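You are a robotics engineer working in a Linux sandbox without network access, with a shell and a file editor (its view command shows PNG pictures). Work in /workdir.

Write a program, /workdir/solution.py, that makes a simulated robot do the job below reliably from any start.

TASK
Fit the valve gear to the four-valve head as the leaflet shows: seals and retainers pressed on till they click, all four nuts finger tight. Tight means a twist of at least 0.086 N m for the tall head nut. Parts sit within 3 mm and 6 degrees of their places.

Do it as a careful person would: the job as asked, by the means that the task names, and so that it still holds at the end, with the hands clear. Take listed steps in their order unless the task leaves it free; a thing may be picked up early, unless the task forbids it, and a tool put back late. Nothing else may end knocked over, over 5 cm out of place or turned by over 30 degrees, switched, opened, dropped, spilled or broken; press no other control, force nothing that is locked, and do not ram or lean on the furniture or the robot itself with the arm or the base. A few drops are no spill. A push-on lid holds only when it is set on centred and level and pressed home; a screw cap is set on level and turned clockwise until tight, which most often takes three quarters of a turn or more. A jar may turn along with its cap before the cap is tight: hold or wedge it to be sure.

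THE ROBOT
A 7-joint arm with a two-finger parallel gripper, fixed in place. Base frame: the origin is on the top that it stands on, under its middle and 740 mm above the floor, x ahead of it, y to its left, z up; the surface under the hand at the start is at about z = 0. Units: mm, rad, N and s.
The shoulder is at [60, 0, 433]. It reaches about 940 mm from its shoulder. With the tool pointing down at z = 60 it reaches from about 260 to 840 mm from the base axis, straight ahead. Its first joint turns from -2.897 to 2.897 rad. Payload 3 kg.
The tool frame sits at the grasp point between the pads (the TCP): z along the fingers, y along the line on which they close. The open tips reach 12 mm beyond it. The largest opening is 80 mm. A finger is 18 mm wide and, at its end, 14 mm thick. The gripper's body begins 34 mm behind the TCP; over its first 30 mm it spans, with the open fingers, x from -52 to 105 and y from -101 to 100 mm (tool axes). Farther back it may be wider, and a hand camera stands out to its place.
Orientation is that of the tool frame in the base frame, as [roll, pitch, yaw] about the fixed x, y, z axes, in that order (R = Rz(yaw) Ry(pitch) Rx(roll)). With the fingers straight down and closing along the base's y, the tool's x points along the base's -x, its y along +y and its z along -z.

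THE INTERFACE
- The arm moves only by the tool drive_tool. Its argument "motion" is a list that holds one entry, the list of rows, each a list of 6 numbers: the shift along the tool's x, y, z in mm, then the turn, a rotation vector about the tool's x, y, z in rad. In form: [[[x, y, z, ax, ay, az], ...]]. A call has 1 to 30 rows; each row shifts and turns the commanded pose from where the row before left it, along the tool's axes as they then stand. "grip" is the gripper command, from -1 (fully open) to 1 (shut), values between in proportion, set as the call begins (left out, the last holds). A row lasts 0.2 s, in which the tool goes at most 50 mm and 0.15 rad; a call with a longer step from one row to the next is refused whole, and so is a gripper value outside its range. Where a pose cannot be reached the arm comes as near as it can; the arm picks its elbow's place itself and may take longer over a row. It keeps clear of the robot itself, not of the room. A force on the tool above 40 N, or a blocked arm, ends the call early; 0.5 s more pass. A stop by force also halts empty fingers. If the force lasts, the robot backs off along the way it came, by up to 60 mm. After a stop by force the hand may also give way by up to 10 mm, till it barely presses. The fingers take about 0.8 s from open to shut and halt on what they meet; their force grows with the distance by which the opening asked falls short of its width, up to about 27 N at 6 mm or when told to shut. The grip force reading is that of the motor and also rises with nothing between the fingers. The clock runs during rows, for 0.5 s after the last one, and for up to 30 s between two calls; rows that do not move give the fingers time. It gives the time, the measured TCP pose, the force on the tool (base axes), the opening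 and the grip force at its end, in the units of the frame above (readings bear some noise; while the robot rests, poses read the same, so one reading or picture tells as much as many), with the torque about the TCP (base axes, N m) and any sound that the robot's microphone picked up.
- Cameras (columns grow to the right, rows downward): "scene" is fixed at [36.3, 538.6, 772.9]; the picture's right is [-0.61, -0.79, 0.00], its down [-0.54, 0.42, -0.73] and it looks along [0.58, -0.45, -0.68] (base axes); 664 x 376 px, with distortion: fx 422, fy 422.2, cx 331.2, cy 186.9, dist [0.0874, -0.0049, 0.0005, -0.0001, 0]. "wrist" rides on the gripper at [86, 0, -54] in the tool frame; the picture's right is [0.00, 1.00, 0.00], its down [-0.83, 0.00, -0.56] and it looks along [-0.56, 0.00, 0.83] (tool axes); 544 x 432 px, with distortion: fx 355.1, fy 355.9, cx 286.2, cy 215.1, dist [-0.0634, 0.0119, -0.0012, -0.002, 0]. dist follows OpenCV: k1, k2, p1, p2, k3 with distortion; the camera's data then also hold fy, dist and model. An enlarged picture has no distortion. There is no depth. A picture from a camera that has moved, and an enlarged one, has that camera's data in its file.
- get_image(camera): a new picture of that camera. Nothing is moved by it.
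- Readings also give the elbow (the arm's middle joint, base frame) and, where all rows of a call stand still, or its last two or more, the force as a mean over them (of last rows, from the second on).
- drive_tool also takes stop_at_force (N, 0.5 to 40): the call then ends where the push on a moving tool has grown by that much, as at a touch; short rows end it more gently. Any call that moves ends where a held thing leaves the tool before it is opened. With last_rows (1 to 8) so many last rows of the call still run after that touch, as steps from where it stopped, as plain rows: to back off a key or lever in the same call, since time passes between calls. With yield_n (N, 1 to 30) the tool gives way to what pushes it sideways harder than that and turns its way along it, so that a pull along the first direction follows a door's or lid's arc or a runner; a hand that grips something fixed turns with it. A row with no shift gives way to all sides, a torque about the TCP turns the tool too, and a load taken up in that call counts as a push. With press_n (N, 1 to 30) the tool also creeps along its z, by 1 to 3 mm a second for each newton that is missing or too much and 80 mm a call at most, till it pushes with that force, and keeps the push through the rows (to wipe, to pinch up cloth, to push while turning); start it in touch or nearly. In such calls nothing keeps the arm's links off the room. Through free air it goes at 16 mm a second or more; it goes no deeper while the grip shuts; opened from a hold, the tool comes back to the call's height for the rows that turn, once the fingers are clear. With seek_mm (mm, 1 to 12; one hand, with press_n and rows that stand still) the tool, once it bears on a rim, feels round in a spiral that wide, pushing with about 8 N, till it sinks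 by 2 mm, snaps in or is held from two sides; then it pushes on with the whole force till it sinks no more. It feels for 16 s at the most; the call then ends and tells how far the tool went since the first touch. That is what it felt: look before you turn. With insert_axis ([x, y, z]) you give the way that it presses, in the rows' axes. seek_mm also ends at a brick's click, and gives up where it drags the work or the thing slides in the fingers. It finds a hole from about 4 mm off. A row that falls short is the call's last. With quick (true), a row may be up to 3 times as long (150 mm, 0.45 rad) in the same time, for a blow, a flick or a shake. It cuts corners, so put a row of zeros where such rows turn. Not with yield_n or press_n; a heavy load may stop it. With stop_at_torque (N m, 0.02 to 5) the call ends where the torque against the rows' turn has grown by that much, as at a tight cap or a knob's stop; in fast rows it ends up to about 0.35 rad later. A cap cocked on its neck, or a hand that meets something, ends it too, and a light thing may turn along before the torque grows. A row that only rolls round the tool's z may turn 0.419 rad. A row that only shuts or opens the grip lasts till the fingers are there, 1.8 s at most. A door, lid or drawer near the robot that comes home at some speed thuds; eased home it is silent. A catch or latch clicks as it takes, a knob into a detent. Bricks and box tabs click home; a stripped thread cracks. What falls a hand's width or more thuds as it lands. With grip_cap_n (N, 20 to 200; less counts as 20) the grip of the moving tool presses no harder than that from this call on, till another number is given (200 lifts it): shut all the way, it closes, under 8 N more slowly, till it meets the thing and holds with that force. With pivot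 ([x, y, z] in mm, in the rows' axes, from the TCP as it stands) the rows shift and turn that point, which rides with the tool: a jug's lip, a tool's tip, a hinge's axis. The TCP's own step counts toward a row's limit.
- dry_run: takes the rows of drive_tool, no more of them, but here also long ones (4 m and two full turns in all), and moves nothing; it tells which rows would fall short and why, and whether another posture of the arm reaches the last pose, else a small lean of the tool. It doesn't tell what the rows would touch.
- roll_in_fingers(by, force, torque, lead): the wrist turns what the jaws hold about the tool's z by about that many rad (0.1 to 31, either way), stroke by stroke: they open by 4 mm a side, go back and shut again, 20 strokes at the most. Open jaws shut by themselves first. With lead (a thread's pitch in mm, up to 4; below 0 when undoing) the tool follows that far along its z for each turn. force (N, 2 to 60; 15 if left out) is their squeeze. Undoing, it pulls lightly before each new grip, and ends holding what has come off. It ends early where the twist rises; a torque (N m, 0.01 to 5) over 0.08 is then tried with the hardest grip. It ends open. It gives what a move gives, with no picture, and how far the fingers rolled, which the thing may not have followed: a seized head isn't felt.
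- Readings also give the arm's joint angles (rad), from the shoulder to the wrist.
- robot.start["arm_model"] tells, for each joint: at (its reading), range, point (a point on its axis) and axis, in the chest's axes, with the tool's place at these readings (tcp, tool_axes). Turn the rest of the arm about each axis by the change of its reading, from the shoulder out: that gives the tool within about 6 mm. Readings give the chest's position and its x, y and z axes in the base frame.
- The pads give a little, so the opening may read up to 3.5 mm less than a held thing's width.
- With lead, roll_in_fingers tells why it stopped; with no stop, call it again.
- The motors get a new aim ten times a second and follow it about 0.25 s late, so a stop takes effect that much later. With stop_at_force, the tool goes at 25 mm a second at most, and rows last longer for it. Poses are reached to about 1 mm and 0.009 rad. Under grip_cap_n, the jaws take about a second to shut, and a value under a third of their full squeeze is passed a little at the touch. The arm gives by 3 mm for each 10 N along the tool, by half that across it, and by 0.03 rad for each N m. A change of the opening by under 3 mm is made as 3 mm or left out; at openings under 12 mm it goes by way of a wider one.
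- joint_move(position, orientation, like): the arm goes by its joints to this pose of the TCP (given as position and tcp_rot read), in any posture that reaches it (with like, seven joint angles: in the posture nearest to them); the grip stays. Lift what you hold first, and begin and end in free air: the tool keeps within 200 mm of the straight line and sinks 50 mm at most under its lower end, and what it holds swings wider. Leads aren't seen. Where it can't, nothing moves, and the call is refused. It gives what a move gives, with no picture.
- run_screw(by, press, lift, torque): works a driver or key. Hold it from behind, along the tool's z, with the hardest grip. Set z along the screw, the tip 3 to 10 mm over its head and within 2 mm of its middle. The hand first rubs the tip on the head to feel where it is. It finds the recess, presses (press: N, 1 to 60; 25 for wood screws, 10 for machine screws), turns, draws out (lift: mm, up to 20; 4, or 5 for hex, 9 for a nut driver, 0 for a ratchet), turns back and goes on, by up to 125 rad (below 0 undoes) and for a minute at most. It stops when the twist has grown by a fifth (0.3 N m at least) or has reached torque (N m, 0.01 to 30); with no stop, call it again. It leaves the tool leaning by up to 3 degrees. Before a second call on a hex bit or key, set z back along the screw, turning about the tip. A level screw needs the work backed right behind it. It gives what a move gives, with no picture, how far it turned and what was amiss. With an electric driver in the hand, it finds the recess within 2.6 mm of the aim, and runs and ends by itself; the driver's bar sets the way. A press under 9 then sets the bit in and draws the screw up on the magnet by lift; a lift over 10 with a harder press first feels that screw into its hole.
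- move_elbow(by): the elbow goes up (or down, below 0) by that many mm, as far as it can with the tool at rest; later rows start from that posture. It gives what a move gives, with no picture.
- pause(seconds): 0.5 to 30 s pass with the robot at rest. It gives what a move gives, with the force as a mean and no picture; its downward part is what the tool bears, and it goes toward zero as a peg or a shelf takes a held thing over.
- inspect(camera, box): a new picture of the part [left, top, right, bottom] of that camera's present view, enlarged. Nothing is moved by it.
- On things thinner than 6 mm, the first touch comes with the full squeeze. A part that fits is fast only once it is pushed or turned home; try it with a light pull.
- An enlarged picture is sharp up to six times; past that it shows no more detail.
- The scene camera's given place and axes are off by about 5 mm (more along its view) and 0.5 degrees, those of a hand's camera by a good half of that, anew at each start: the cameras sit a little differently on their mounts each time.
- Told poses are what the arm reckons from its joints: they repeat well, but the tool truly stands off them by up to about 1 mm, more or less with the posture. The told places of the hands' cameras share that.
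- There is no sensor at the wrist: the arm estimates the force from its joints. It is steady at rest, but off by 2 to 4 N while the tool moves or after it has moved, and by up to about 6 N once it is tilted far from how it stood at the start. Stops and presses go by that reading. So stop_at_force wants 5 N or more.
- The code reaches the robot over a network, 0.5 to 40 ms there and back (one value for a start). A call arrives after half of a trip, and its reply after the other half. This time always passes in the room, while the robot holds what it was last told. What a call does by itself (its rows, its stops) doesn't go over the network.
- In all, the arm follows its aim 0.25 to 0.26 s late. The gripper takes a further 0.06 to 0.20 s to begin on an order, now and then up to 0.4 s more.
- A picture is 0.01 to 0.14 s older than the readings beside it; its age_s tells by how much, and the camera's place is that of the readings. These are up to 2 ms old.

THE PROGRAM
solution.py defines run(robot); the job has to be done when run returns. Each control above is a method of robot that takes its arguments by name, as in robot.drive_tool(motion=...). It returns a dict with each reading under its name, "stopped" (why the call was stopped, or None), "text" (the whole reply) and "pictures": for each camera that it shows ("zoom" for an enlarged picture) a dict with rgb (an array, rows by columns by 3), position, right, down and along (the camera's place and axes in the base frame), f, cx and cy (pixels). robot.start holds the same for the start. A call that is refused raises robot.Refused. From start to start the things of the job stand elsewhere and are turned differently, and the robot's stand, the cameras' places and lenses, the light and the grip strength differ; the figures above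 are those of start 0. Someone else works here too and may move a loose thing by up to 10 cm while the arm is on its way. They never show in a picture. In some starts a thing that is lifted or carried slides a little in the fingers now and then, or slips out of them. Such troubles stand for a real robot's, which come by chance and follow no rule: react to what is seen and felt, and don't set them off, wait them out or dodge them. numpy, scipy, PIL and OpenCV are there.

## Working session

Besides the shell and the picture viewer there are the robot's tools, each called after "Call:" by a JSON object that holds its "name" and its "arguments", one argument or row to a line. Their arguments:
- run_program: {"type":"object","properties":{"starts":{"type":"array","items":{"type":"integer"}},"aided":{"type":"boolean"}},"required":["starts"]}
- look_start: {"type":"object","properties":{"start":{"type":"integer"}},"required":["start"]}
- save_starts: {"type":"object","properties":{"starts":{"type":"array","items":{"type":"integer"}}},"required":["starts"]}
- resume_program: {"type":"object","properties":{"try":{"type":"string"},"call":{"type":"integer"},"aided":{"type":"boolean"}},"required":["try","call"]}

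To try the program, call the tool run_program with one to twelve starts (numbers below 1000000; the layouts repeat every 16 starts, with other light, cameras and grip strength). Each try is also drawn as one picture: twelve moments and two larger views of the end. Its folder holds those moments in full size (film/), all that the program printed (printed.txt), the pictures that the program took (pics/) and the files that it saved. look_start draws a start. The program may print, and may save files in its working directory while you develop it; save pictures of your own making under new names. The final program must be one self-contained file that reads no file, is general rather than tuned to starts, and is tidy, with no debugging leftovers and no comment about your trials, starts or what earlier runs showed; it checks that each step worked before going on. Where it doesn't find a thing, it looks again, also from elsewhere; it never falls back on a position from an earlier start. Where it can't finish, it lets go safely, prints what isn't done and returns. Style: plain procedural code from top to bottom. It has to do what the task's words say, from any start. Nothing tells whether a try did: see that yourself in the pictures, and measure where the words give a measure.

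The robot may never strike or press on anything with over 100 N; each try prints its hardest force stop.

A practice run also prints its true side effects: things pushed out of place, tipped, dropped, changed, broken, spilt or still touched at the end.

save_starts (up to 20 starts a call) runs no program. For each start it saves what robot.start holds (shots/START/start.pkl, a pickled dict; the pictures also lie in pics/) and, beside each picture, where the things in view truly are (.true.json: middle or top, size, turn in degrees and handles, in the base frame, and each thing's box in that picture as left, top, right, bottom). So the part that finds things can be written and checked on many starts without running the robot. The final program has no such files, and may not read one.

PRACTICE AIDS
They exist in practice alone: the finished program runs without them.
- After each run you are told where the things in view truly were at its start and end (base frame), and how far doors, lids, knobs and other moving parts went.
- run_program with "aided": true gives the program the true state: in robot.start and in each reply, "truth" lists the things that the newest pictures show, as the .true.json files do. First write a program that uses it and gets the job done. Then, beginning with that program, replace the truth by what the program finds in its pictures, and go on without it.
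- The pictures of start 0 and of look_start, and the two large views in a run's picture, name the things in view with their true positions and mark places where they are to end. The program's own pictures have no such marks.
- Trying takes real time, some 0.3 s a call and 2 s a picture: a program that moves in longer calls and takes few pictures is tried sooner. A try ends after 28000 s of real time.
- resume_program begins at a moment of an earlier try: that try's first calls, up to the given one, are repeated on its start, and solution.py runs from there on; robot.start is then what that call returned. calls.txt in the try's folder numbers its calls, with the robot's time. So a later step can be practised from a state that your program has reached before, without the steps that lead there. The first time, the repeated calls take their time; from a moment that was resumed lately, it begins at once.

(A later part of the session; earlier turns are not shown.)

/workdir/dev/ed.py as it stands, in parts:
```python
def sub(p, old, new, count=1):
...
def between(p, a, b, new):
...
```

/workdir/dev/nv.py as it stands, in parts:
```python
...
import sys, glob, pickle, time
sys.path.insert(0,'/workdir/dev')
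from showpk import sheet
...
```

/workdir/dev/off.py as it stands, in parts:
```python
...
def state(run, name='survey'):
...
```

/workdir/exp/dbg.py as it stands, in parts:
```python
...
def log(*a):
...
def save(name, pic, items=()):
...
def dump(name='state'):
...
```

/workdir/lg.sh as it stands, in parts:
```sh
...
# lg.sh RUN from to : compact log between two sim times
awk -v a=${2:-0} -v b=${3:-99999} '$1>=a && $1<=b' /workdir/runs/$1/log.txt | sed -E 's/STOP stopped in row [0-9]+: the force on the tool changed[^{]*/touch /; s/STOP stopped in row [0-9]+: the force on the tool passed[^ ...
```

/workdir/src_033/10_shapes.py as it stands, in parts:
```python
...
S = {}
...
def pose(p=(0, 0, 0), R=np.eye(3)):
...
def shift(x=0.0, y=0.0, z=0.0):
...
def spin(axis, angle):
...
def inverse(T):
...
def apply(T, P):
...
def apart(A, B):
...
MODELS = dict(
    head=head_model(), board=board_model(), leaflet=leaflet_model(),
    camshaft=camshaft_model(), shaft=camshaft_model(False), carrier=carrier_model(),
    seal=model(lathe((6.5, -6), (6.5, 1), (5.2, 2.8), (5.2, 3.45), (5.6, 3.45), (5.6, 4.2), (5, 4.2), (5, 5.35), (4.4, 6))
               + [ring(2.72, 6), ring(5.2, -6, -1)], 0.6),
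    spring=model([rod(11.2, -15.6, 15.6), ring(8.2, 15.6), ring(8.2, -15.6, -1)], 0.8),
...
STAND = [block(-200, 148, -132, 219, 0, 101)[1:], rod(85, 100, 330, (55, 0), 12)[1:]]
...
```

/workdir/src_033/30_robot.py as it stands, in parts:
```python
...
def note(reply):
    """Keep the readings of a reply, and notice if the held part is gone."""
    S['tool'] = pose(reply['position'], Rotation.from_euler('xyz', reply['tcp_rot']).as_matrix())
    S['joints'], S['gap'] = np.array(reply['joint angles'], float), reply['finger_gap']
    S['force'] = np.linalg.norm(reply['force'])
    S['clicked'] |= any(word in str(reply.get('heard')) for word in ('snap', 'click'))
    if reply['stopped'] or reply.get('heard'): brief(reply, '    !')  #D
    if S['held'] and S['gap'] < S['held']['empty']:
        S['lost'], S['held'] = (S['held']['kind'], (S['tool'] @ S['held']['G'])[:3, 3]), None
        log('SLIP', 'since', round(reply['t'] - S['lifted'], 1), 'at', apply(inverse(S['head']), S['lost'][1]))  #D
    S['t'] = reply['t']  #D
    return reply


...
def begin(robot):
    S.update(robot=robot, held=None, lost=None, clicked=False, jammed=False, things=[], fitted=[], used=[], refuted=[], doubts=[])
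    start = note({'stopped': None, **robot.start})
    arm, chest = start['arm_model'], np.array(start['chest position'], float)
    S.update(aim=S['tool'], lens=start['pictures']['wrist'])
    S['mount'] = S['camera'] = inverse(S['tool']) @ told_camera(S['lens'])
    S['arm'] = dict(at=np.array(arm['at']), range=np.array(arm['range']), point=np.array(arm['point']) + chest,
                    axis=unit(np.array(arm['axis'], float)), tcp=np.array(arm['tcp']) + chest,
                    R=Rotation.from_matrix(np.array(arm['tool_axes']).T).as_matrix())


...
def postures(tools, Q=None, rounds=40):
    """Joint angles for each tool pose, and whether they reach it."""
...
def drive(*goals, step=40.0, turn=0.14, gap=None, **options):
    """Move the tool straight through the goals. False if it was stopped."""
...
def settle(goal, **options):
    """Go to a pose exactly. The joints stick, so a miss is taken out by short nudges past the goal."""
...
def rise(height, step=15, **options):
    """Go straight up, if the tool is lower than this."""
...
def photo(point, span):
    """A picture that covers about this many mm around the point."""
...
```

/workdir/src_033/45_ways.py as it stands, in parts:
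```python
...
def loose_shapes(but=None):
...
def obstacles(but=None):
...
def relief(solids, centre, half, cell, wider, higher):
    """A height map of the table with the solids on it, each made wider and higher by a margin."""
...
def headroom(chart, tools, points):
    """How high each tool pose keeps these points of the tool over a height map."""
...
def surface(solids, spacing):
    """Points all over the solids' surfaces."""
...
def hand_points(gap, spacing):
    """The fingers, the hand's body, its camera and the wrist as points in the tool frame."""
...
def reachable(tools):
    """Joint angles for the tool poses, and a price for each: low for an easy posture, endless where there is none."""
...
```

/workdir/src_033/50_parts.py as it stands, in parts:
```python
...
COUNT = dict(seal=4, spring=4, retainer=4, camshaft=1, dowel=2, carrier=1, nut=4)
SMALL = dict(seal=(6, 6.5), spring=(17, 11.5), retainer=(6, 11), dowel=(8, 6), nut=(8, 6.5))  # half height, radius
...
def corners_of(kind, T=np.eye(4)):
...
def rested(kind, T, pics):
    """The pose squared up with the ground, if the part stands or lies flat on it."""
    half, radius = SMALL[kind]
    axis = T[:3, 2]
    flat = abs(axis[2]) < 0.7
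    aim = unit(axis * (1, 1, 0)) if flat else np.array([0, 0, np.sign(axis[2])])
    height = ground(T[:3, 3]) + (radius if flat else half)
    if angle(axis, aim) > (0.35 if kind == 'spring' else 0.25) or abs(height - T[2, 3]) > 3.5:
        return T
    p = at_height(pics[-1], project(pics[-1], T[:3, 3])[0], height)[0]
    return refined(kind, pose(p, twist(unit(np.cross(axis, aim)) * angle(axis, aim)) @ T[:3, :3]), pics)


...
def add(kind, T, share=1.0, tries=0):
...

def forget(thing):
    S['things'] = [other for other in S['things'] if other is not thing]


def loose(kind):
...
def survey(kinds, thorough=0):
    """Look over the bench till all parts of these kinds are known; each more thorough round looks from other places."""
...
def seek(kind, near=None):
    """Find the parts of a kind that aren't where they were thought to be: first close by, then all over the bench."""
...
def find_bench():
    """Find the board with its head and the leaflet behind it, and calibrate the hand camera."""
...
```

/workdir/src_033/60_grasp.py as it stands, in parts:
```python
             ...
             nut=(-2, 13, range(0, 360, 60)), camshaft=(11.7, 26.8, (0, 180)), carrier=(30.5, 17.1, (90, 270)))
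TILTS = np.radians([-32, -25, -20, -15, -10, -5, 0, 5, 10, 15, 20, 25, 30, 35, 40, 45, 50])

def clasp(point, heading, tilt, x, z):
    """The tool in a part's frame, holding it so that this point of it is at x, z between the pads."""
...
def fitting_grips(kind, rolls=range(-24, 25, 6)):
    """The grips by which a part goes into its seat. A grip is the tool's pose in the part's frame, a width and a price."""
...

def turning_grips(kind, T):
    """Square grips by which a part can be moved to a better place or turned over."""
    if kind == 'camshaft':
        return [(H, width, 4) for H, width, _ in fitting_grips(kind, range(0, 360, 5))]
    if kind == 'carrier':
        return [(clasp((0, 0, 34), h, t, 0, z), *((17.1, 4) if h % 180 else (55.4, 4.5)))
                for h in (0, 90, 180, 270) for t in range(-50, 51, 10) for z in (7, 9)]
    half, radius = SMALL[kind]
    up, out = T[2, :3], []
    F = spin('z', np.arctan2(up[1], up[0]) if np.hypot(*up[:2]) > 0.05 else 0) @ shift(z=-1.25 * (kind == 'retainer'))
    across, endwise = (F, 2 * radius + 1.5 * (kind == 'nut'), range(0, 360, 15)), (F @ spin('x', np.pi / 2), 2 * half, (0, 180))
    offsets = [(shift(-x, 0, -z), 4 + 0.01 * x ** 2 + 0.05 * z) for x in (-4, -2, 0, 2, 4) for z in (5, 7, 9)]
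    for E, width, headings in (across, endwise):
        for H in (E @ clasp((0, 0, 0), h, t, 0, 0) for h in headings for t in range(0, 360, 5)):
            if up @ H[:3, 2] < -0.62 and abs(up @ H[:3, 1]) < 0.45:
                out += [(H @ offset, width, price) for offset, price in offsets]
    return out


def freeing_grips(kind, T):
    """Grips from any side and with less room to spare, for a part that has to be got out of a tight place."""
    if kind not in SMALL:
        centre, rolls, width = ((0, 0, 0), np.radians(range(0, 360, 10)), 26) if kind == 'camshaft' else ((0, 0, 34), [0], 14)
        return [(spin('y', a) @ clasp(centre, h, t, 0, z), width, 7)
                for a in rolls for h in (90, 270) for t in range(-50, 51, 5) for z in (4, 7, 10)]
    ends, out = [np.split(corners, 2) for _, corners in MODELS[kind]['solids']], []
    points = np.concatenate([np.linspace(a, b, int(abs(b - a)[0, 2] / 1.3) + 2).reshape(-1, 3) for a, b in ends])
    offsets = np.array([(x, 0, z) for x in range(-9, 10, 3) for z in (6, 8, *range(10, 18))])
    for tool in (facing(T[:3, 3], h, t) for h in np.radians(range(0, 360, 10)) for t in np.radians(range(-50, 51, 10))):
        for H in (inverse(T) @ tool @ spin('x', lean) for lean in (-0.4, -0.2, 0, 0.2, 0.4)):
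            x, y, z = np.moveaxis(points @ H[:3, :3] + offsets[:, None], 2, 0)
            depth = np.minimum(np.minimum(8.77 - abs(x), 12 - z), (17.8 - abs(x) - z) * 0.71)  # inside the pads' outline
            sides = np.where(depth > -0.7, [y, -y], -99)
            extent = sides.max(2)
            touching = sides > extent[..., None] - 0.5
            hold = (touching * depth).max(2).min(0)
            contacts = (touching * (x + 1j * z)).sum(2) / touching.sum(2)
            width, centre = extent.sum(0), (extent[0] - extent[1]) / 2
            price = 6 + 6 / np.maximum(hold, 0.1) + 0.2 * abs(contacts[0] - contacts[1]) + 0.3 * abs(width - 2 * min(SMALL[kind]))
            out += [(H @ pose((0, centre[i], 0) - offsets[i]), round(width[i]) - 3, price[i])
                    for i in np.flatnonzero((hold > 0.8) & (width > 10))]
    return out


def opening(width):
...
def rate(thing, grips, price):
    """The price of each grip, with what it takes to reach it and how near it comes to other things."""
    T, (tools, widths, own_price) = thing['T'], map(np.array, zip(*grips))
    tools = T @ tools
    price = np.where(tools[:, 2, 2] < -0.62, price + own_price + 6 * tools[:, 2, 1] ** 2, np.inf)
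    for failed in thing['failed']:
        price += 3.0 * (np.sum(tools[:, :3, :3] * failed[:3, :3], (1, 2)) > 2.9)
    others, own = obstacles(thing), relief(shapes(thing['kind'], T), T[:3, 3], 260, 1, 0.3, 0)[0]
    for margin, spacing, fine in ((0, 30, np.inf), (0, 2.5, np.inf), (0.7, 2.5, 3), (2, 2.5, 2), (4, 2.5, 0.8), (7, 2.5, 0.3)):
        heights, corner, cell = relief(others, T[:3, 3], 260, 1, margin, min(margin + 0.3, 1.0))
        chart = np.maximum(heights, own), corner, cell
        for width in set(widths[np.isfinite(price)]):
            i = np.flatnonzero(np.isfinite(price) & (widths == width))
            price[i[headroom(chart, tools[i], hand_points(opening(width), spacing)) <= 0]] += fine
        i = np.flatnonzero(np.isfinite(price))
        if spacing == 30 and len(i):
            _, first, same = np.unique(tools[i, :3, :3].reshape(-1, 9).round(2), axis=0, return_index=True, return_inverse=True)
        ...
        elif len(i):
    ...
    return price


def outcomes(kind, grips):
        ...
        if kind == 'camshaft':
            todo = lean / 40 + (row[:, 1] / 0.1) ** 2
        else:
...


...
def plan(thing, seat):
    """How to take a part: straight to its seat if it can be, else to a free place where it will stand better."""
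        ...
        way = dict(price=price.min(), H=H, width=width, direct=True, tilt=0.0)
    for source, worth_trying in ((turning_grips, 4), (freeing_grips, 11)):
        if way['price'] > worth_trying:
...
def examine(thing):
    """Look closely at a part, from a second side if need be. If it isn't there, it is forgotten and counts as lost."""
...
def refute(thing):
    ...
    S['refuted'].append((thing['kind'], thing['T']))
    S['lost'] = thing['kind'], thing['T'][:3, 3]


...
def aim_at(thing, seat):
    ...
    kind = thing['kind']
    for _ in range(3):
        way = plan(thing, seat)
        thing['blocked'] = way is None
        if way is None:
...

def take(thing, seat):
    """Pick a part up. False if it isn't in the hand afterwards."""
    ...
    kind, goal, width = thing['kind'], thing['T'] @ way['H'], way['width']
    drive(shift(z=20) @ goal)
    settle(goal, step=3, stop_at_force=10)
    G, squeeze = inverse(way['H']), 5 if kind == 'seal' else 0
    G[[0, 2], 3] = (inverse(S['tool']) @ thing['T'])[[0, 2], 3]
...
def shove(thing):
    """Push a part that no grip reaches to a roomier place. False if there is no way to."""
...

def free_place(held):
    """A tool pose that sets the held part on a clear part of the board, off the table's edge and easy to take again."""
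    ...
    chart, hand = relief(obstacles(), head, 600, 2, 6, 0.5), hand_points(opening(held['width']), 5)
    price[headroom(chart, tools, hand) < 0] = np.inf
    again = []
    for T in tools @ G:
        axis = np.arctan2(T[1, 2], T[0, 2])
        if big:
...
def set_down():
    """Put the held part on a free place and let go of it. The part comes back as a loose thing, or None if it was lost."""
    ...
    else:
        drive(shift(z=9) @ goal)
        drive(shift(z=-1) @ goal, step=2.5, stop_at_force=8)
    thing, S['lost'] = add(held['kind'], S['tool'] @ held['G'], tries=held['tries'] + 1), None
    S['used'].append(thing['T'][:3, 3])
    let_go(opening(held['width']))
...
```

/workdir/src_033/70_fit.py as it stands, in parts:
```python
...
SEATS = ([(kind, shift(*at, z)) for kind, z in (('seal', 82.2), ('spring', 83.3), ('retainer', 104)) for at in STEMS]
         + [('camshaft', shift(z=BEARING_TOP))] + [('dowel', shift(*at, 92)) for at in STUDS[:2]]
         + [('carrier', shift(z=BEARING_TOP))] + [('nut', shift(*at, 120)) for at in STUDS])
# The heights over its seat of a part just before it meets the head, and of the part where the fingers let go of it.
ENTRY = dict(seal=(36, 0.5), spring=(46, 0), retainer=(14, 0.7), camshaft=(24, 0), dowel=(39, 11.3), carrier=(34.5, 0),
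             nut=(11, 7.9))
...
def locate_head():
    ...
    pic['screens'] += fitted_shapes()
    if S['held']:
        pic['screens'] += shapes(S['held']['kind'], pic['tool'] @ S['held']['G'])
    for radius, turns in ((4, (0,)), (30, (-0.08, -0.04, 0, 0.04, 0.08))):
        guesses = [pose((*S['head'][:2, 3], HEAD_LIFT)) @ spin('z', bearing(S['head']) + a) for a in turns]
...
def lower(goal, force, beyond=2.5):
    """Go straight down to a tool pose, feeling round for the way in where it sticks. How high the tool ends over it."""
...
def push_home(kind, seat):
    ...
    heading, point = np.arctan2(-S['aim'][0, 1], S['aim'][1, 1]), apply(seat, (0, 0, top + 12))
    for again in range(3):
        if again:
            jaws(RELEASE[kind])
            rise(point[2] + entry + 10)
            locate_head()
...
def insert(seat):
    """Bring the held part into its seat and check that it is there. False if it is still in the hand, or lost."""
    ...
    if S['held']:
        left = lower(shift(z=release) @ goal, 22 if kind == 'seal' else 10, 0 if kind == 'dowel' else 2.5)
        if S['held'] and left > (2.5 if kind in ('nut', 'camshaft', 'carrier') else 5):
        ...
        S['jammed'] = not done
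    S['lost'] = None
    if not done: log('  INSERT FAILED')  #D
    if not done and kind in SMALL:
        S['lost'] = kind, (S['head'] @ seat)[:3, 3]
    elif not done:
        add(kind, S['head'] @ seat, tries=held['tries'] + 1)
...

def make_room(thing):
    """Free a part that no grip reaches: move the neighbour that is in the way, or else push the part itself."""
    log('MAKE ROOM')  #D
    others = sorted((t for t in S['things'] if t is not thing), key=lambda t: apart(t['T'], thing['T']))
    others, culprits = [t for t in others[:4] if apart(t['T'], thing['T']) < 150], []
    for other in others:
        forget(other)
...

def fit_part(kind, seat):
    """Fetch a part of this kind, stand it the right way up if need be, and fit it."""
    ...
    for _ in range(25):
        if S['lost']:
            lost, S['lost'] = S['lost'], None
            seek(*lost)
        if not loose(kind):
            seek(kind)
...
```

View /tmp/m.png

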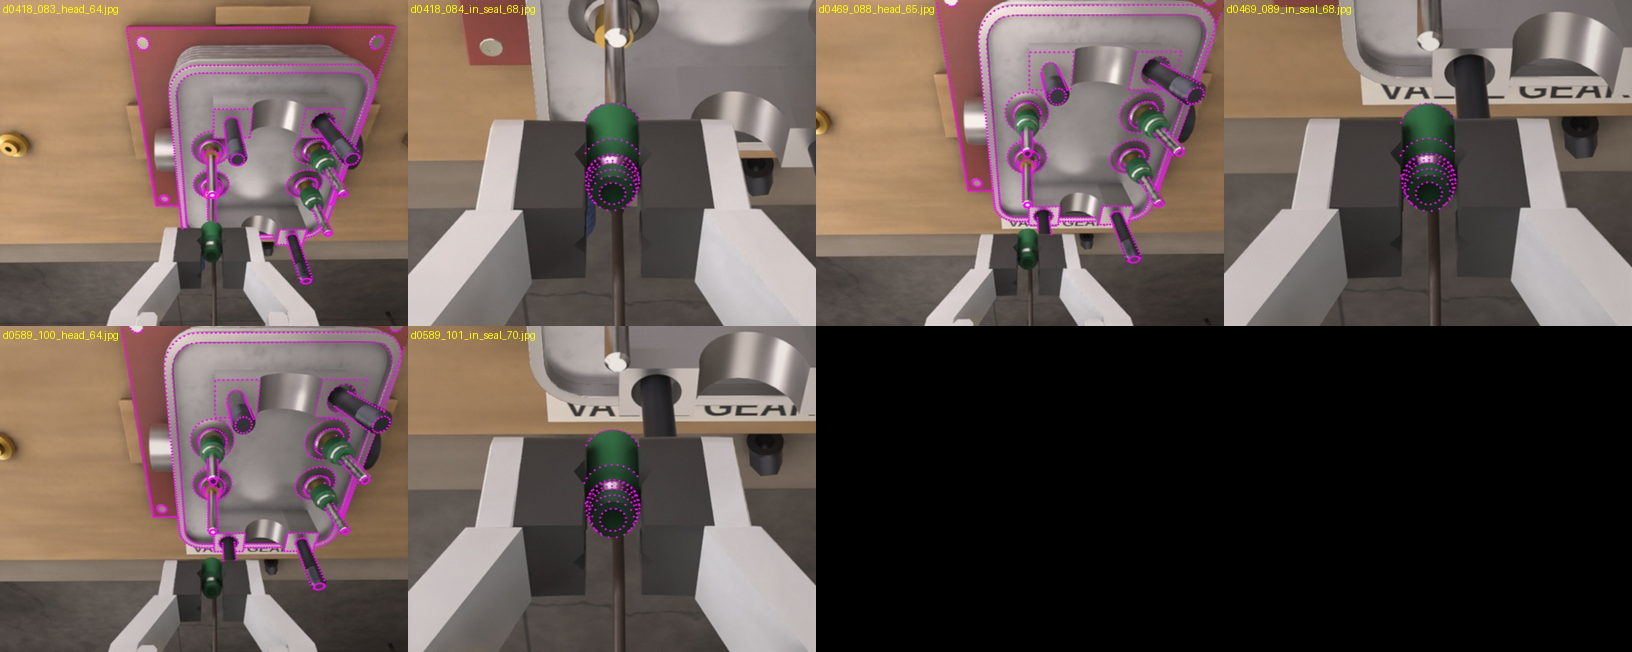

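```bash
cd /workdir && cat dev/ed.py && grep -n "lost" src/*.py | cut -c1-170 && cat > /tmp/e.py <<'E'
import sys; sys.path.insert(0, '/workdir/dev')
from ed import *
G, F, R, P = ('/workdir/src/%s.py' % n for n in ('60_grasp', '70_fit', '30_robot', '50_parts'))
# lost: dict by kind
sub(R, """        S['lost'], S['held'] = (S['held']['kind'], (S['tool'] @ S['held']['G'])[:3, 3]), None
        log('SLIP', 'since', round(reply['t'] - S['lifted'], 1), 'at', apply(inverse(S['head']), S['lost'][1]))  #D
""", """        S['lost'][S['held']['kind']] = (S['tool'] @ S['held']['G'])[:3, 3]
        log('SLIP', 'since', round(reply['t'] - S['lifted'], 1), 'at', apply(inverse(S['head']), S['lost'][S['held']['kind']]))  #D
        S['held'] = None
""")
sub(R, "held=None, lost=None,", "held=None, lost={},")
sub(G, "    S['lost'] = thing['kind'], thing['T'][:3, 3]\n", "    S['lost'][thing['kind']] = thing['T'][:3, 3]\n")
sub(G, """    thing, S['lost'] = add(held['kind'], S['tool'] @ held['G'], tries=held['tries'] + 1), None
""", """    thing = add(held['kind'], S['tool'] @ held['G'], tries=held['tries'] + 1)
    S['lost'].pop(held['kind'], None)
""")
sub(F, "    S['lost'] = None\n    if not done: log", "    S['lost'].pop(kind, None)\n    if not done: log")
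sub(F, "        S['lost'] = kind, (S['head'] @ seat)[:3, 3]\n", "        S['lost'][kind] = (S['head'] @ seat)[:3, 3]\n")
sub(F, """        if S['lost']:
            lost, S['lost'] = S['lost'], None
            seek(*lost)
""", """        while S['lost']:
            seek(*S['lost'].popitem())
""")
# neighbours
between(F, "def make_room(thing):", "def fit_part(kind, seat):", '''def neighbours(thing):
    others = sorted((other for other in S['things'] if other is not thing), key=lambda other: apart(other['T'], thing['T']))
    return [other for other in others[:4] if apart(other['T'], thing['T']) < 150]


def make_room(thing):
    """Free a part that no grip reaches: move the neighbour that is in the way, or else push the part itself."""
    log('MAKE ROOM')  #D
    others, culprits = neighbours(thing), []
    for other in others:
        forget(other)
        if not culprits and plan(thing, None):
            culprits.append(other)
        S['things'].append(other)
    if any(take(other, None) for other in culprits) or not shove(thing) and any(take(other, None) for other in others):
        moved = set_down()
        if moved:
            examine(moved)


''')
sub(F, """            make_room(thing)
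        thing = None
""", """            make_room(thing)
        elif len(thing['failed']) == 2:
            for other in neighbours(thing):
                examine(other)
        thing = None
""")
# seal is dropped on its stem
sub(F, "ENTRY = dict(seal=(36, 0.5),", "ENTRY = dict(seal=(37, 32),")
sub(F, "left = lower(shift(z=release) @ goal, 22 if kind == 'seal' else 10, 0 if kind == 'dowel' else 2.5)",
       "left = lower(shift(z=release) @ goal, 10, 0 if kind in ('seal', 'dowel') else 2.5)")
# camshaft
between(G, "def turning_grips(kind, T):", "    half, radius = SMALL[kind]\n    up, out", '''def cradled(T):
    return apart(T, S['board'] @ CRADLE) < 6


def turning_grips(kind, T):
    """Square grips by which a part can be moved to a better place or turned over."""
    if kind == 'camshaft':
        at_end, across = (4, 7) if cradled(T) else (7, 4)  # a finger on either side keeps it from rolling away
        return ([(H, width, at_end) for H, width, _ in fitting_grips(kind, range(0, 360, 5))]
                + [(spin('y', a) @ clasp((0, 0, 0), h, t, 0, z), 26, across) for a in np.radians(range(0, 360, 10))
                   for h in (90, 270) for t in range(-50, 51, 5) for z in (4, 7, 10)])
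    if kind == 'carrier':
        return [(clasp((0, 0, 34), h, t, 0, z), *((17.1, 4) if h % 180 else (55.4, 4.5)))
                for h in (0, 90, 180, 270) for t in range(-50, 51, 5) for z in (7, 9)]
''')
between(G, "def freeing_grips(kind, T):", "    ends, out = [np.split", '''def freeing_grips(kind, T):
    """Grips from any side and with less room to spare, for a small part that has to be got out of a tight place."""
''')
sub(G, "(freeing_grips, 11)):", "(freeing_grips, 11 if kind in SMALL else np.inf)):")
sub(G, """    for failed in thing['failed']:
        price += 3.0""", """    if thing['kind'] == 'camshaft' and not cradled(T):
        price += 10 * (1 - tools[:, 2, 2] ** 2)
    for failed in thing['failed']:
        price += 3.0""")
sub(G, "todo = lean / 40 + (row[:, 1] / 0.1) ** 2", "todo = lean / 40 + (row[:, 1] / 0.1) ** 2 + tilt ** 2")
sub(G, "TILTS = np.radians([", "CRADLE = shift(150, 35, 34.7)  # the camshaft on its pegs, in the board's frame\nTILTS = np.radians([")
sub(G, "def free_place(held):", '''def cradle_place(held):
    """A tool pose that lays the camshaft on its pegs with the lobes as far up as can be, or None."""
    rolls = np.radians(np.tile(range(-180, 180, 5), 2))
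    poses = S['board'] @ CRADLE @ np.array([spin('z', np.pi * (k >= 72)) @ spin('y', a) for k, a in enumerate(rolls)])
    tools, centre = poses @ inverse(held['G']), poses[0, :3, 3]
    Q, price = reachable(tools)
    price += 1.5 * np.abs(rolls) + 6 * tools[:, 2, 1] ** 2 + 0.2 * np.abs(Q - S['joints']).max(1)
    free = headroom(relief(obstacles(), centre, 300, 2, 6, 3), tools, hand_points(opening(held['width']), 5)) > 0
    free &= headroom(relief(loose_shapes(), centre, 100, 2, 3, 0), poses, surface(MODELS['shaft']['solids'], 5)) > 0
    price[~free | (tools[:, 2, 2] > -0.62)] = np.inf
    return tools[price.argmin()] if np.isfinite(price.min()) else None


def free_place(held):''')
sub(G, """    price[headroom(chart, tools, hand) < 0] = np.inf
    again = []""", """    price[headroom(chart, tools, hand) < 0] = np.inf
    if kind == 'camshaft':
        price += 3 * np.abs((inverse(S['board']) @ tools @ G)[:, 0, 1])  # so that it would roll along the board, not off it
    again = []""")
sub(G, """    for _ in range(3):
        goal = free_place(held)
""", """    for again in range(3):
        goal = cradle_place(held) if held['kind'] == 'camshaft' and not again else None
        goal = free_place(held) if goal is None else goal
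""")
sub(G, """        drive(shift(z=9) @ goal)
        drive(shift(z=-1) @ goal, step=2.5, stop_at_force=8)
""", """        drive(shift(z=-1) @ goal, step=3, stop_at_force=8)
""")
# slow descent, overhang
sub(G, """    drive(shift(z=20) @ goal)
    settle(goal, step=3, stop_at_force=10)
""", """    if drive(shift(z=20) @ goal, step=5, stop_at_force=10):
        settle(goal, step=3, stop_at_force=10)
""")
sub(G, """                forget(thing)
                return S['held'] is not None
""", """                forget(thing)
                draw_out(corners_of(kind, S['tool'] @ G))
                return S['held'] is not None
""")
sub(G, "def take(thing, seat):", '''def draw_out(corners):
    """Draw a held part with these corners sideways from under the robot's stand, whose top overhangs the bench."""
    sides = STAND[0][0][:4]
    ways = 20 - (corners @ sides[:, :3].T - sides[:, 3]).min(0)
    if ways.min() > 0:
        log('  draw out', ways)  #D
        drive(pose(sides[ways.argmin(), :3] * ways.min()) @ S['aim'], step=5, stop_at_force=12)


def take(thing, seat):''')
E
python3 /tmp/e.py && cat > exp/seal.py <<'E'


_push_home = push_home
def push_home(kind, seat):
    if kind == 'seal':
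        pic = photo(apply(S['head'] @ seat, (0, 0, 14)), 70); save('dropped', pic)
    return _push_home(kind, seat)

def run(robot):
    begin(robot)
    find_bench(); survey(list(COUNT)); dump('survey')
    for kind, seat in SEATS[:4] + SEATS[12:13]:
        log('=====', kind, seat[:3, 3])
        print(kind, fit_part(kind, seat), round(S['t']))
    thing = loose('carrier')[0]
    if np.hypot(*thing['T'][:2, 3]) < 330:
        log('===== carrier')
        if take(thing, None):
            examine(set_down())
    rise(200)
E
./mk.sh seal && python3 -c "import solution" && git diff --stat 2>/dev/null | tail -1; cat mk.sh
```

```text
def sub(p, old, new, count=1):
    p = '/workdir/src/' + p; s = open(p).read()
    assert old in s, (p, old)
    open(p, 'w').write(s.replace(old, new, count))
def between(p, a, b, new):
    p = '/workdir/src/' + p; s = open(p).read()
    i = s.index(a); j = s.index(b, i) if b else len(s)
    open(p, 'w').write(s[:i] + new + s[j:])
src/30_robot.py:11:        S['lost'], S['held'] = (S['held']['kind'], (S['tool'] @ S['held']['G'])[:3, 3]), None
src/30_robot.py:12:        log('SLIP', 'since', round(reply['t'] - S['lifted'], 1), 'at', apply(inverse(S['head']), S['lost'][1]))  #D
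src/30_robot.py:23:    S.update(robot=robot, held=None, lost=None, clicked=False, jammed=False, things=[], fitted=[], used=[], refuted=[], doubts=[])
src/60_grasp.py:159:    """Look closely at a part, from a second side if need be. If it isn't there, it is forgotten and counts as lost."""
src/60_grasp.py:179:    S['lost'] = thing['kind'], thing['T'][:3, 3]
src/60_grasp.py:336:    """Put the held part on a free place and let go of it. The part comes back as a loose thing, or None if it was lost."""
src/60_grasp.py:353:    thing, S['lost'] = add(held['kind'], S['tool'] @ held['G'], tries=held['tries'] + 1), None
src/70_fit.py:177:    """Bring the held part into its seat and check that it is there. False if it is still in the hand, or lost."""
src/70_fit.py:211:    S['lost'] = None
src/70_fit.py:214:        S['lost'] = kind, (S['head'] @ seat)[:3, 3]
src/70_fit.py:238:        if S['lost']:
src/70_fit.py:239:            lost, S['lost'] = S['lost'], None
src/70_fit.py:240:            seek(*lost)
1807 solution.py
#!/bin/bash
cd /workdir
if [ "$1" = final ]; then cat src/*.py | grep -v '#D$' > solution.py
elif [ "$1" = debug ]; then cat src/*.py exp/dbg.py > solution.py
else cat src/*.py exp/dbg.py exp/$1.py > solution.py; fi
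python3 -c "import solution" && wc -l solution.pyTraceback (most recent call last):
  File "/tmp/e.py", line 5, in <module>
    sub(R, """        S['lost'], S['held'] = (S['held']['kind'], (S['tool'] @ S['held']['G'])[:3, 3]), None
    ~~~^^^^^^^^^^^^^^^^^^^^^^^^^^^^^^^^^^^^^^^^^^^^^^^^^^^^^^^^^^^^^^^^^^^^^^^^^^^^^^^^^^^^^^^^^^^^^^^^^^^^
            log('SLIP', 'since', round(reply['t'] - S['lifted'], 1), 'at', apply(inverse(S['head']), S['lost'][1]))  #D
            ^^^^^^^^^^^^^^^^^^^^^^^^^^^^^^^^^^^^^^^^^^^^^^^^^^^^^^^^^^^^^^^^^^^^^^^^^^^^^^^^^^^^^^^^^^^^^^^^^^^^^^^^^^^
    ...<2 lines>...
            S['held'] = None
            ^^^^^^^^^^^^^^^^
    """)
    ^^^^
  File "/workdir/dev/ed.py", line 2, in sub
    p = '/workdir/src/' + p; s = open(p).read()
                                 ~~~~^^^
FileNotFoundError: [Errno 2] No such file or directory: '/workdir/src//workdir/src/30_robot.py'
cat: exp/seal.py: No such file or directory
```

```bash
cd /workdir && sed -i "s#'/workdir/src/%s.py' % n#'%s.py' % n#" /tmp/e.py && python3 - <<'E'
s=open('/tmp/e.py').read()
s=s.replace("""                draw_out(corners_of(kind, S['tool'] @ G))
""","""                if S['held']:
                    draw_out(corners_of(kind, S['tool'] @ G))
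""")
open('/tmp/e.py','w').write(s)
E
python3 /tmp/e.py; cat > exp/seal.py <<'E'


_push_home = push_home
def push_home(kind, seat):
    if kind == 'seal':
        pic = photo(apply(S['head'] @ seat, (0, 0, 14)), 70); save('dropped', pic)
    return _push_home(kind, seat)

def run(robot):
    begin(robot)
    find_bench(); survey(list(COUNT)); dump('survey')
    for kind, seat in SEATS[:4] + SEATS[12:13]:
        log('=====', kind, seat[:3, 3])
        print(kind, fit_part(kind, seat), round(S['t']))
    thing = loose('carrier')[0]
    if np.hypot(*thing['T'][:2, 3]) < 330:
        log('===== carrier')
        if take(thing, None):
            examine(set_down())
    rise(200)
E
./mk.sh seal && cat > dev/t_cradle.py <<'E'
from off import *
import time
for run in sys.argv[1:]:
    state(run); t = loose('camshaft')[0]; seat = SEATS[12][1]; forget(t); S['things'] = [x for x in S['things'] if x['kind'] not in ('seal','spring','retainer')]
    S['fitted'] = SEATS[:12]; out = []
    for k in range(6):
        t['failed'] = []; t0 = time.time(); w = plan(t, seat); up = t['T'][2, :3]
        if w is None: out.append('BLOCKED'); break
        tool = t['T'] @ w['H']
        out.append('roll %d %s p%.1f w%d tilt %d' % (np.degrees(np.arctan2(up[0], up[2])), 'C' if cradled(t['T']) else '-', w['price'], w['width'], np.degrees(np.arccos(-tool[2, 2]))))
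        if w['direct']: out.append('direct'); break
        held = {**t, **w, 'G': inverse(w['H'])}; S['tool'] = tool; S['joints'] = postures(tool)[0][0]
        goal = cradle_place(held)
        if goal is None: out.append('NO CRADLE'); goal = free_place(held)
        t['T'] = goal @ held['G']; out[-1] += ' -> %d (%.0fs)' % (np.degrees(np.arccos(-goal[2, 2])), time.time() - t0)
    print(run, ' | '.join(out), flush=True)
E
cd dev && python3 t_cradle.py $(cd ../runs; ls -d 033_start* 031_start{8,9,13,15})
```

```text
1869 solution.py
031_start13 roll 11 - p0.3 w26 tilt 5 | direct
031_start15 roll 4 - p2.1 w26 tilt 19 | direct
031_start8 roll -1 C p0.1 w26 tilt 1 | direct
031_start9 roll 10 - p1.6 w26 tilt 10 | direct
033_start16 roll 1 - p0.2 w26 tilt 3 | direct
033_start17 roll 97 - p6.6 w26 tilt 7 -> 17 (1s) | roll 75 C p5.0 w26 tilt 25 -> 4 (1s) | roll 45 C p0.7 w26 tilt 26 | direct
033_start18 roll 15 - p0.9 w26 tilt 2 | direct
033_start20 roll -169 - p12.7 w26 tilt 21 | NO CRADLE -> 31 (2s) | roll 138 - p7.7 w26 tilt 1 | NO CRADLE -> 0 (2s) | roll 140 - p7.7 w26 tilt 0 | NO CRADLE -> 0 (2s) | roll 140 - p7.7 w26 tilt 0 | NO CRADLE -> 0 (2s) | roll 140 - p7.7 w26 tilt 0 | NO CRADLE -> 0 (2s) | roll 140 - p7.7 w26 tilt 0 | NO CRADLE -> 0 (2s)
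033_start21 roll 11 - p1.1 w26 tilt 10 | direct
033_start22 roll 10 - p1.9 w26 tilt 13 | direct
033_start23 roll -12 - p1.1 w26 tilt 15 | direct
033_start26 roll -94 - p6.4 w26 tilt 4 | NO CRADLE -> 4 (2s) | roll -90 - p6.6 w26 tilt 0 | NO CRADLE -> 0 (2s) | roll -90 - p6.6 w26 tilt 0 | NO CRADLE -> 0 (2s) | roll -90 - p6.6 w26 tilt 0 | NO CRADLE -> 0 (3s) | roll -90 - p6.6 w26 tilt 0 | NO CRADLE -> 0 (3s) | roll -90 - p6.6 w26 tilt 0 | NO CRADLE -> 0 (3s)
033_start27 roll -1 - p5.2 w26 tilt 2 | NO CRADLE -> 9 (2s) | roll 0 - p0.0 w26 tilt 0 | direct
033_start28 roll 10 - p2.8 w26 tilt 13 | direct
033_start30 roll -3 C p0.7 w26 tilt 2 | direct
033_start35 roll -60 C p9.2 w26 tilt 22 | NO CRADLE -> 20 (2s) | roll -50 - p5.3 w26 tilt 0 | NO CRADLE -> 0 (2s) | roll -50 - p5.3 w26 tilt 0 | NO CRADLE -> 0 (2s) | roll -50 - p5.3 w26 tilt 0 | NO CRADLE -> 0 (2s) | roll -50 - p5.3 w26 tilt 0 | NO CRADLE -> 0 (2s) | roll -50 - p5.3 w26 tilt 0 | NO CRADLE -> 0 (2s)
```

```bash
cd /workdir/dev && cat > t_c2.py <<'E'
from off import *
for run in sys.argv[1:]:
    state(run); B = inverse(S['board'] @ CRADLE)
    print(run, [(t['kind'], apply(B, t['T'][:3, 3]).round().tolist(), round(t['share'], 2)) for t in S['things'] if np.all(np.abs(apply(B, t['T'][:3, 3])[:2]) < ((45, 85) if t['kind'] in SMALL else (90, 130)))])
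E
python3 t_c2.py $(cd ../runs; ls -d 033_start* 031_start{8,9,13,15}) | sed 's/np.float64//g'
```

```text
031_start13 [('nut', [-34.0, 22.0, -16.0], (0.79)), ('dowel', [-40.0, 66.0, -15.0], (0.73))]
031_start15 [('dowel', [41.0, -57.0, -15.0], (0.75)), ('camshaft', [16.0, 71.0, -6.0], (0.71))]
031_start8 [('camshaft', [-1.0, -0.0, 1.0], (0.66)), ('nut', [-42.0, 70.0, -16.0], (0.81))]
031_start9 [('carrier', [78.0, 69.0, -23.0], (0.79)), ('nut', [-21.0, 72.0, -16.0], (0.88))]
033_start16 [('camshaft', [-14.0, -68.0, -2.0], (0.59)), ('nut', [45.0, 46.0, -16.0], (0.76))]
033_start17 [('retainer', [-14.0, -64.0, -17.0], (0.81))]
033_start18 [('camshaft', [33.0, 31.0, -6.0], (0.65))]
033_start20 [('nut', [9.0, 1.0, -16.0], (0.83)), ('nut', [-18.0, -84.0, -16.0], (0.79))]
033_start21 [('carrier', [86.0, 21.0, -22.0], (0.75)), ('dowel', [-31.0, 21.0, -15.0], (0.67))]
033_start22 [('carrier', [89.0, 76.0, -27.0], (0.78)), ('nut', [-1.0, 4.0, -16.0], (0.85))]
033_start23 [('nut', [-35.0, 77.0, -16.0], (0.8))]
033_start26 [('dowel', [-39.0, -51.0, -15.0], (0.76))]
033_start27 [('camshaft', [12.0, 63.0, 1.0], (0.67)), ('seal', [-19.0, -84.0, -17.0], (0.81))]
033_start28 [('nut', [-18.0, 18.0, -16.0], (0.81))]
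033_start30 [('carrier', [81.0, 64.0, -28.0], (0.74)), ('camshaft', [-0.0, 0.0, 1.0], (0.66))]
033_start35 [('camshaft', [-0.0, -0.0, 1.0], (0.64))]
```

```bash
cd /workdir && for s in 18 26; do echo "== $s"; awk '/===== camshaft/{f=1} /===== dowel/{f=0} f' runs/033_start$s/log.txt | sed -E 's/ +/ /g; s/STOP stopped in row [0-9]+: the force on the tool changed[^{]*/touch /' | grep -v "swing\|resync" | cut -c1-125 | grep -B4 -A3 -E "gap (0.0|4.5) of|SLIP"; done
```

```text
== 18
 904.9 miss [ 0.15 0.09 -0.48 -0.08 0.03 0.16]
 906.0 gap 26.2 of 26.8
 907.3 inhand 0.73 [0.18 0.05 0.27] [0.12 1.53 0.24]
 915.0 ! p [510.4 214. 164.6] F [ 0.2 -0.7 -0.3] gap 0.0 STOP stopped in row 5: the held thing left the tool; the commanded p
 915.0 SLIP since 10.4 at [ 5.1 37.57 146.96]
 916.4 SEEK camshaft [535.94 172.43 147.61] 1 1
 920.7 big camshaft -54 0.27 [548.96 291.06 34.98 -2.21 7.68 0.49]
 932.0 big camshaft -56 0.0 [542.41 -39.26 16.9 -43.8 46.68 58.75]
--
1055.9 examine camshaft 152 0.65 [315.73 143.4 28.06] [ 0.03 -0.05 0.56] 167
1055.9 plan 7.04 width 26.8 tool z [ 0.01 -0.75 -0.66] G [ 0. -45.6 23.7] set -32
1062.7 hover 0.73 [0.21 0.21 0.86] 159
1072.6 miss [ 0.06 0.32 -0.08 0.27 0.13 0.15]
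1073.5 gap 4.5 of 26.8
1073.5 ! p [270.2 160.4 57.8] F [ 0.7 -2.3 -2.7] gap 0.0 STOP stopped in row 4: the held thing left the tool; the commanded p
1073.5 SLIP since 1.1 at [224.98 67.08 40.69]
1074.6 SEEK camshaft [315.99 143.44 41.34] 1 1
1078.4 big camshaft 28 0.64 [325.17 136.88 29.13 66.91 69.34 -70.45]
1083.5 examine camshaft 147 0.63 [324.92 137.13 28.94] [-0.25 0.25 -0.19] 155
--
1091.4 hover 0.71 [-0.11 -0.47 -0.35] 167
1091.4 plan 6.69 width 26.8 tool z [-0.03 0.78 -0.63] G [ 0. 45.6 23.7] set -32
1095.7 hover 0.72 [ 0.02 -0. 0.09] 155
1103.4 miss [-0.34 0.02 -0.19 -0.15 0.16 0.17]
1104.5 gap 0.0 of 26.8
1105.6 TAKE FAILED
1110.2 examine camshaft 156 0.66 [324.95 147.7 28.05] [ 0.13 11.05 -0.64] 116
1110.2 plan 6.9 width 26.8 tool z [-0.02 -0.48 -0.88] G [ 0. -45.6 23.7] set 50
--
1147.7 hover 0.77 [ 0.13 -0.27 0.15] 114
1147.7 plan 6.54 width 26.8 tool z [-0.13 -0.43 -0.89] G [ 0. -45.6 23.7] set 50
1153.6 hover 0.73 [-0.23 0.03 -0.52] 114
1164.8 miss [ 0.32 0.05 -0.3 -0.14 0.04 0.02]
1166.0 gap 0.0 of 26.8
1167.1 TAKE FAILED
1170.5 examine camshaft 164 0.67 [308.32 139.84 29.08] [ -5.79 -24.37 0.92] 167
1170.5 plan 6.24 width 26.8 tool z [-0.19 -0.76 -0.62] G [ 0. -45.6 23.7] set -32
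== 26
 963.2 examine camshaft 143 0.64 [372.94 -60.46 28.71] [-26.6 -0.13 -0.41] 177
 963.2 plan 6.36 width 26.8 tool z [-0.67 -0.01 -0.74] G [ 0. 45.6 23.7] set 50
 974.9 hover 0.78 [-0.07 -0.14 -0.16] 177
 986.1 miss [ 0.16 -0.2 -0.1 -0.12 -0.06 -0.18]
 987.2 gap 0.0 of 26.8
 988.3 TAKE FAILED
 998.5 examine camshaft 212 0.74 [347.23 -67.38 28.96] [-25.64 -6.77 0.41] 93
 998.5 plan 4.43 width 26.8 tool z [-0.75 0.01 -0.66] G [ -0. -45.6 23.7] set -32
```

```bash
cd /workdir && for r in runs/033_start*; do echo -n "${r#runs/}: lifts $(grep -c ' gap [0-9.]* of' $r/log.txt) | "; awk '/=====/{k=$3} /SLIP/{printf "%s:%s@%s ", k, $4, $1; sub(/.*at/,""); printf "%s; ", $0} /TAKE FAILED/{t++} /AIM FAILED/{a++} /INSERT FAILED/{printf "INSFAIL-%s ", k} /SEEK/{s++} /BLOCKED/{b++} END{printf "| take %d aim %d seek %d blocked %d\n", t, a, s, b}' $r/log.txt | sed -E 's/ +/ /g'; done; awk '/===== retighten/{f=1} f' runs/033_start16/log.txt | sed -E 's/ +/ /g; s/the twist at the wrist rose to the torque asked for/TIGHT/' | grep -v " ! " | cut -c1-150 | head -20;  for r in runs/033_start*; do awk '/===== retighten/{f=1; printf "|"} f&&/ roll /{printf "%s%s ", $5, ($7=="None"?"-":"")}' $r/log.txt; echo; done
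```

```text
033_start16: lifts 33 | carrier:1.4@1035.1 [-208.51 -6.44 26.03]; | take 0 aim 0 seek 1 blocked 0
033_start17: lifts 23 | retainer:4.7@642.7 [-44.09 -37.49 137.58]; | take 7 aim 0 seek 5 blocked 0
033_start18: lifts 43 | spring:3.4@492.9 [-126.77 2.35 83.67]; camshaft:10.4@915.0 [ 5.1 37.57 146.96]; camshaft:1.1@1073.5 [224.98 67.08 40.69]; | take 3 aim 1 seek 3 blocked 0
033_start20: lifts 34 | | take 0 aim 0 seek 1 blocked 0
033_start21: lifts 59 | seal:15.4@134.4 [ 33.18 -15.03 88.99]; INSFAIL-seal seal:4.9@399.9 [-306.72 16.28 58.31]; spring:1.4@531.7 [-161.67 -59.9 42.65]; spring:2.2@742.4 [-163.81 9.04 42.77]; spring:4.3@832.7 [-163.24 9.16 66.65]; spring:4.5@903.3 [-223.01 23.49 67.43]; nut:2.8@2205.3 [ -97.57 -130.25 42.85]; | take 0 aim 0 seek 7 blocked 0
033_start22: lifts 33 | camshaft:1.3@790.8 [372.76 -48.16 34.32]; | take 0 aim 1 seek 3 blocked 0
033_start23: lifts 40 | seal:13.8@339.6 [-32.22 -15.08 88.09]; INSFAIL-seal | take 4 aim 0 seek 2 blocked 0
033_start26: lifts 40 | spring:2.7@510.7 [-381.83 110.69 64.84]; nut:5.7@1784.9 [237.92 62.15 44.71]; | take 1 aim 0 seek 2 blocked 0
033_start27: lifts 41 | spring:4.5@392.2 [-179.62 23.44 66.59]; retainer:6.3@667.5 [-71.79 15.28 118.15]; | take 0 aim 1 seek 3 blocked 0
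033_start28: lifts 46 | seal:16.0@162.0 [33.77 15.86 96.51]; INSFAIL-seal seal:8.6@362.2 [ 34.04 -15.04 90.74]; seal:19.9@480.9 [-32.14 -15.1 94.45]; INSFAIL-seal seal:12.9@592.9 [-32.17 -14.86 95. ]; INSFAIL-seal | take 3 aim 2 seek 3 blocked 0
033_start30: lifts 31 | | take 0 aim 2 seek 1 blocked 0
033_start35: lifts 20 | | take 12 aim 6 seek 6 blocked 4
2121.2 ===== retighten [ 23. 44. 120.]
2124.4 head 0.67 [-0.15 -0.03 0. ]
2138.1 roll 135.1 21.2 0.035 2 TIGHT
2150.7 roll 135.1 21.2 0.035 2 TIGHT
2153.3 ===== retighten [-23. -44. 120.]
2155.5 head 0.73 [ 0.03 -0.02 -0.08]
2175.0 roll 135.3 21.2 0.035 2 TIGHT
2187.1 roll 135.1 21.2 0.017 2 TIGHT
2190.2 ===== retighten [ 23. -44. 120.]
2195.2 swing False [-0.64 0.4 0.66 2.48 -0.64 0.41 -2.25] [ 0.12 0.3 -0. 2.52 -0. 0.32 -2.71]
2197.8 head 0.72 [-0.21 0.27 0.03]
2211.4 roll 135.1 21.2 0.035 2 TIGHT
2223.8 roll 135.2 21.2 0.035 2 TIGHT
2226.9 ===== retighten [-23. 44. 120.]
2228.5 head 0.72 [ 0.05 -0.13 0.05]
2243.8 roll 135.1 21.2 0.035 2 TIGHT
2256.2 roll 135.1 21.2 0.035 2 TIGHT
|0.035 0.035 |0.035 0.017 |0.035 0.035 |0.035 0.035 

|0.035 0.035 |0.035 0.035 |0.035 0.035 |0.035 0.035 
|0.035 0.035 |0.035 0.035 |0.035 0.035 |0.035 0.035 
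|0.035 1.047- 0.035 1.03- 0.035 1.047- 0.035 0.035 |0.035 0.035 |0.035 0.035 |1.047- 0.035 0.035 
|0.035 0.035 |0.035 0.035 |0.035 0.035 |0.035 0.035 
|1.047- 0.035 0.035 |0.035 0.035 |1.047- 0.035 0.035 |0.035 0.035 
|1.047- 0.035 0.035 |0.035 0.035 |0.035 0.035 |0.035 0.035 
|0.035 1.047- 0.035 0.035 |0.035 0.035 |0.035 0.035 |0.035 0.035 
|0.035 0.035 |0.035 0.035 |0.035 0.035 |0.035 0.035 
|0.035 0.035 |0.035 0.035 |0.035 0.035 |0.035 0.035 
```

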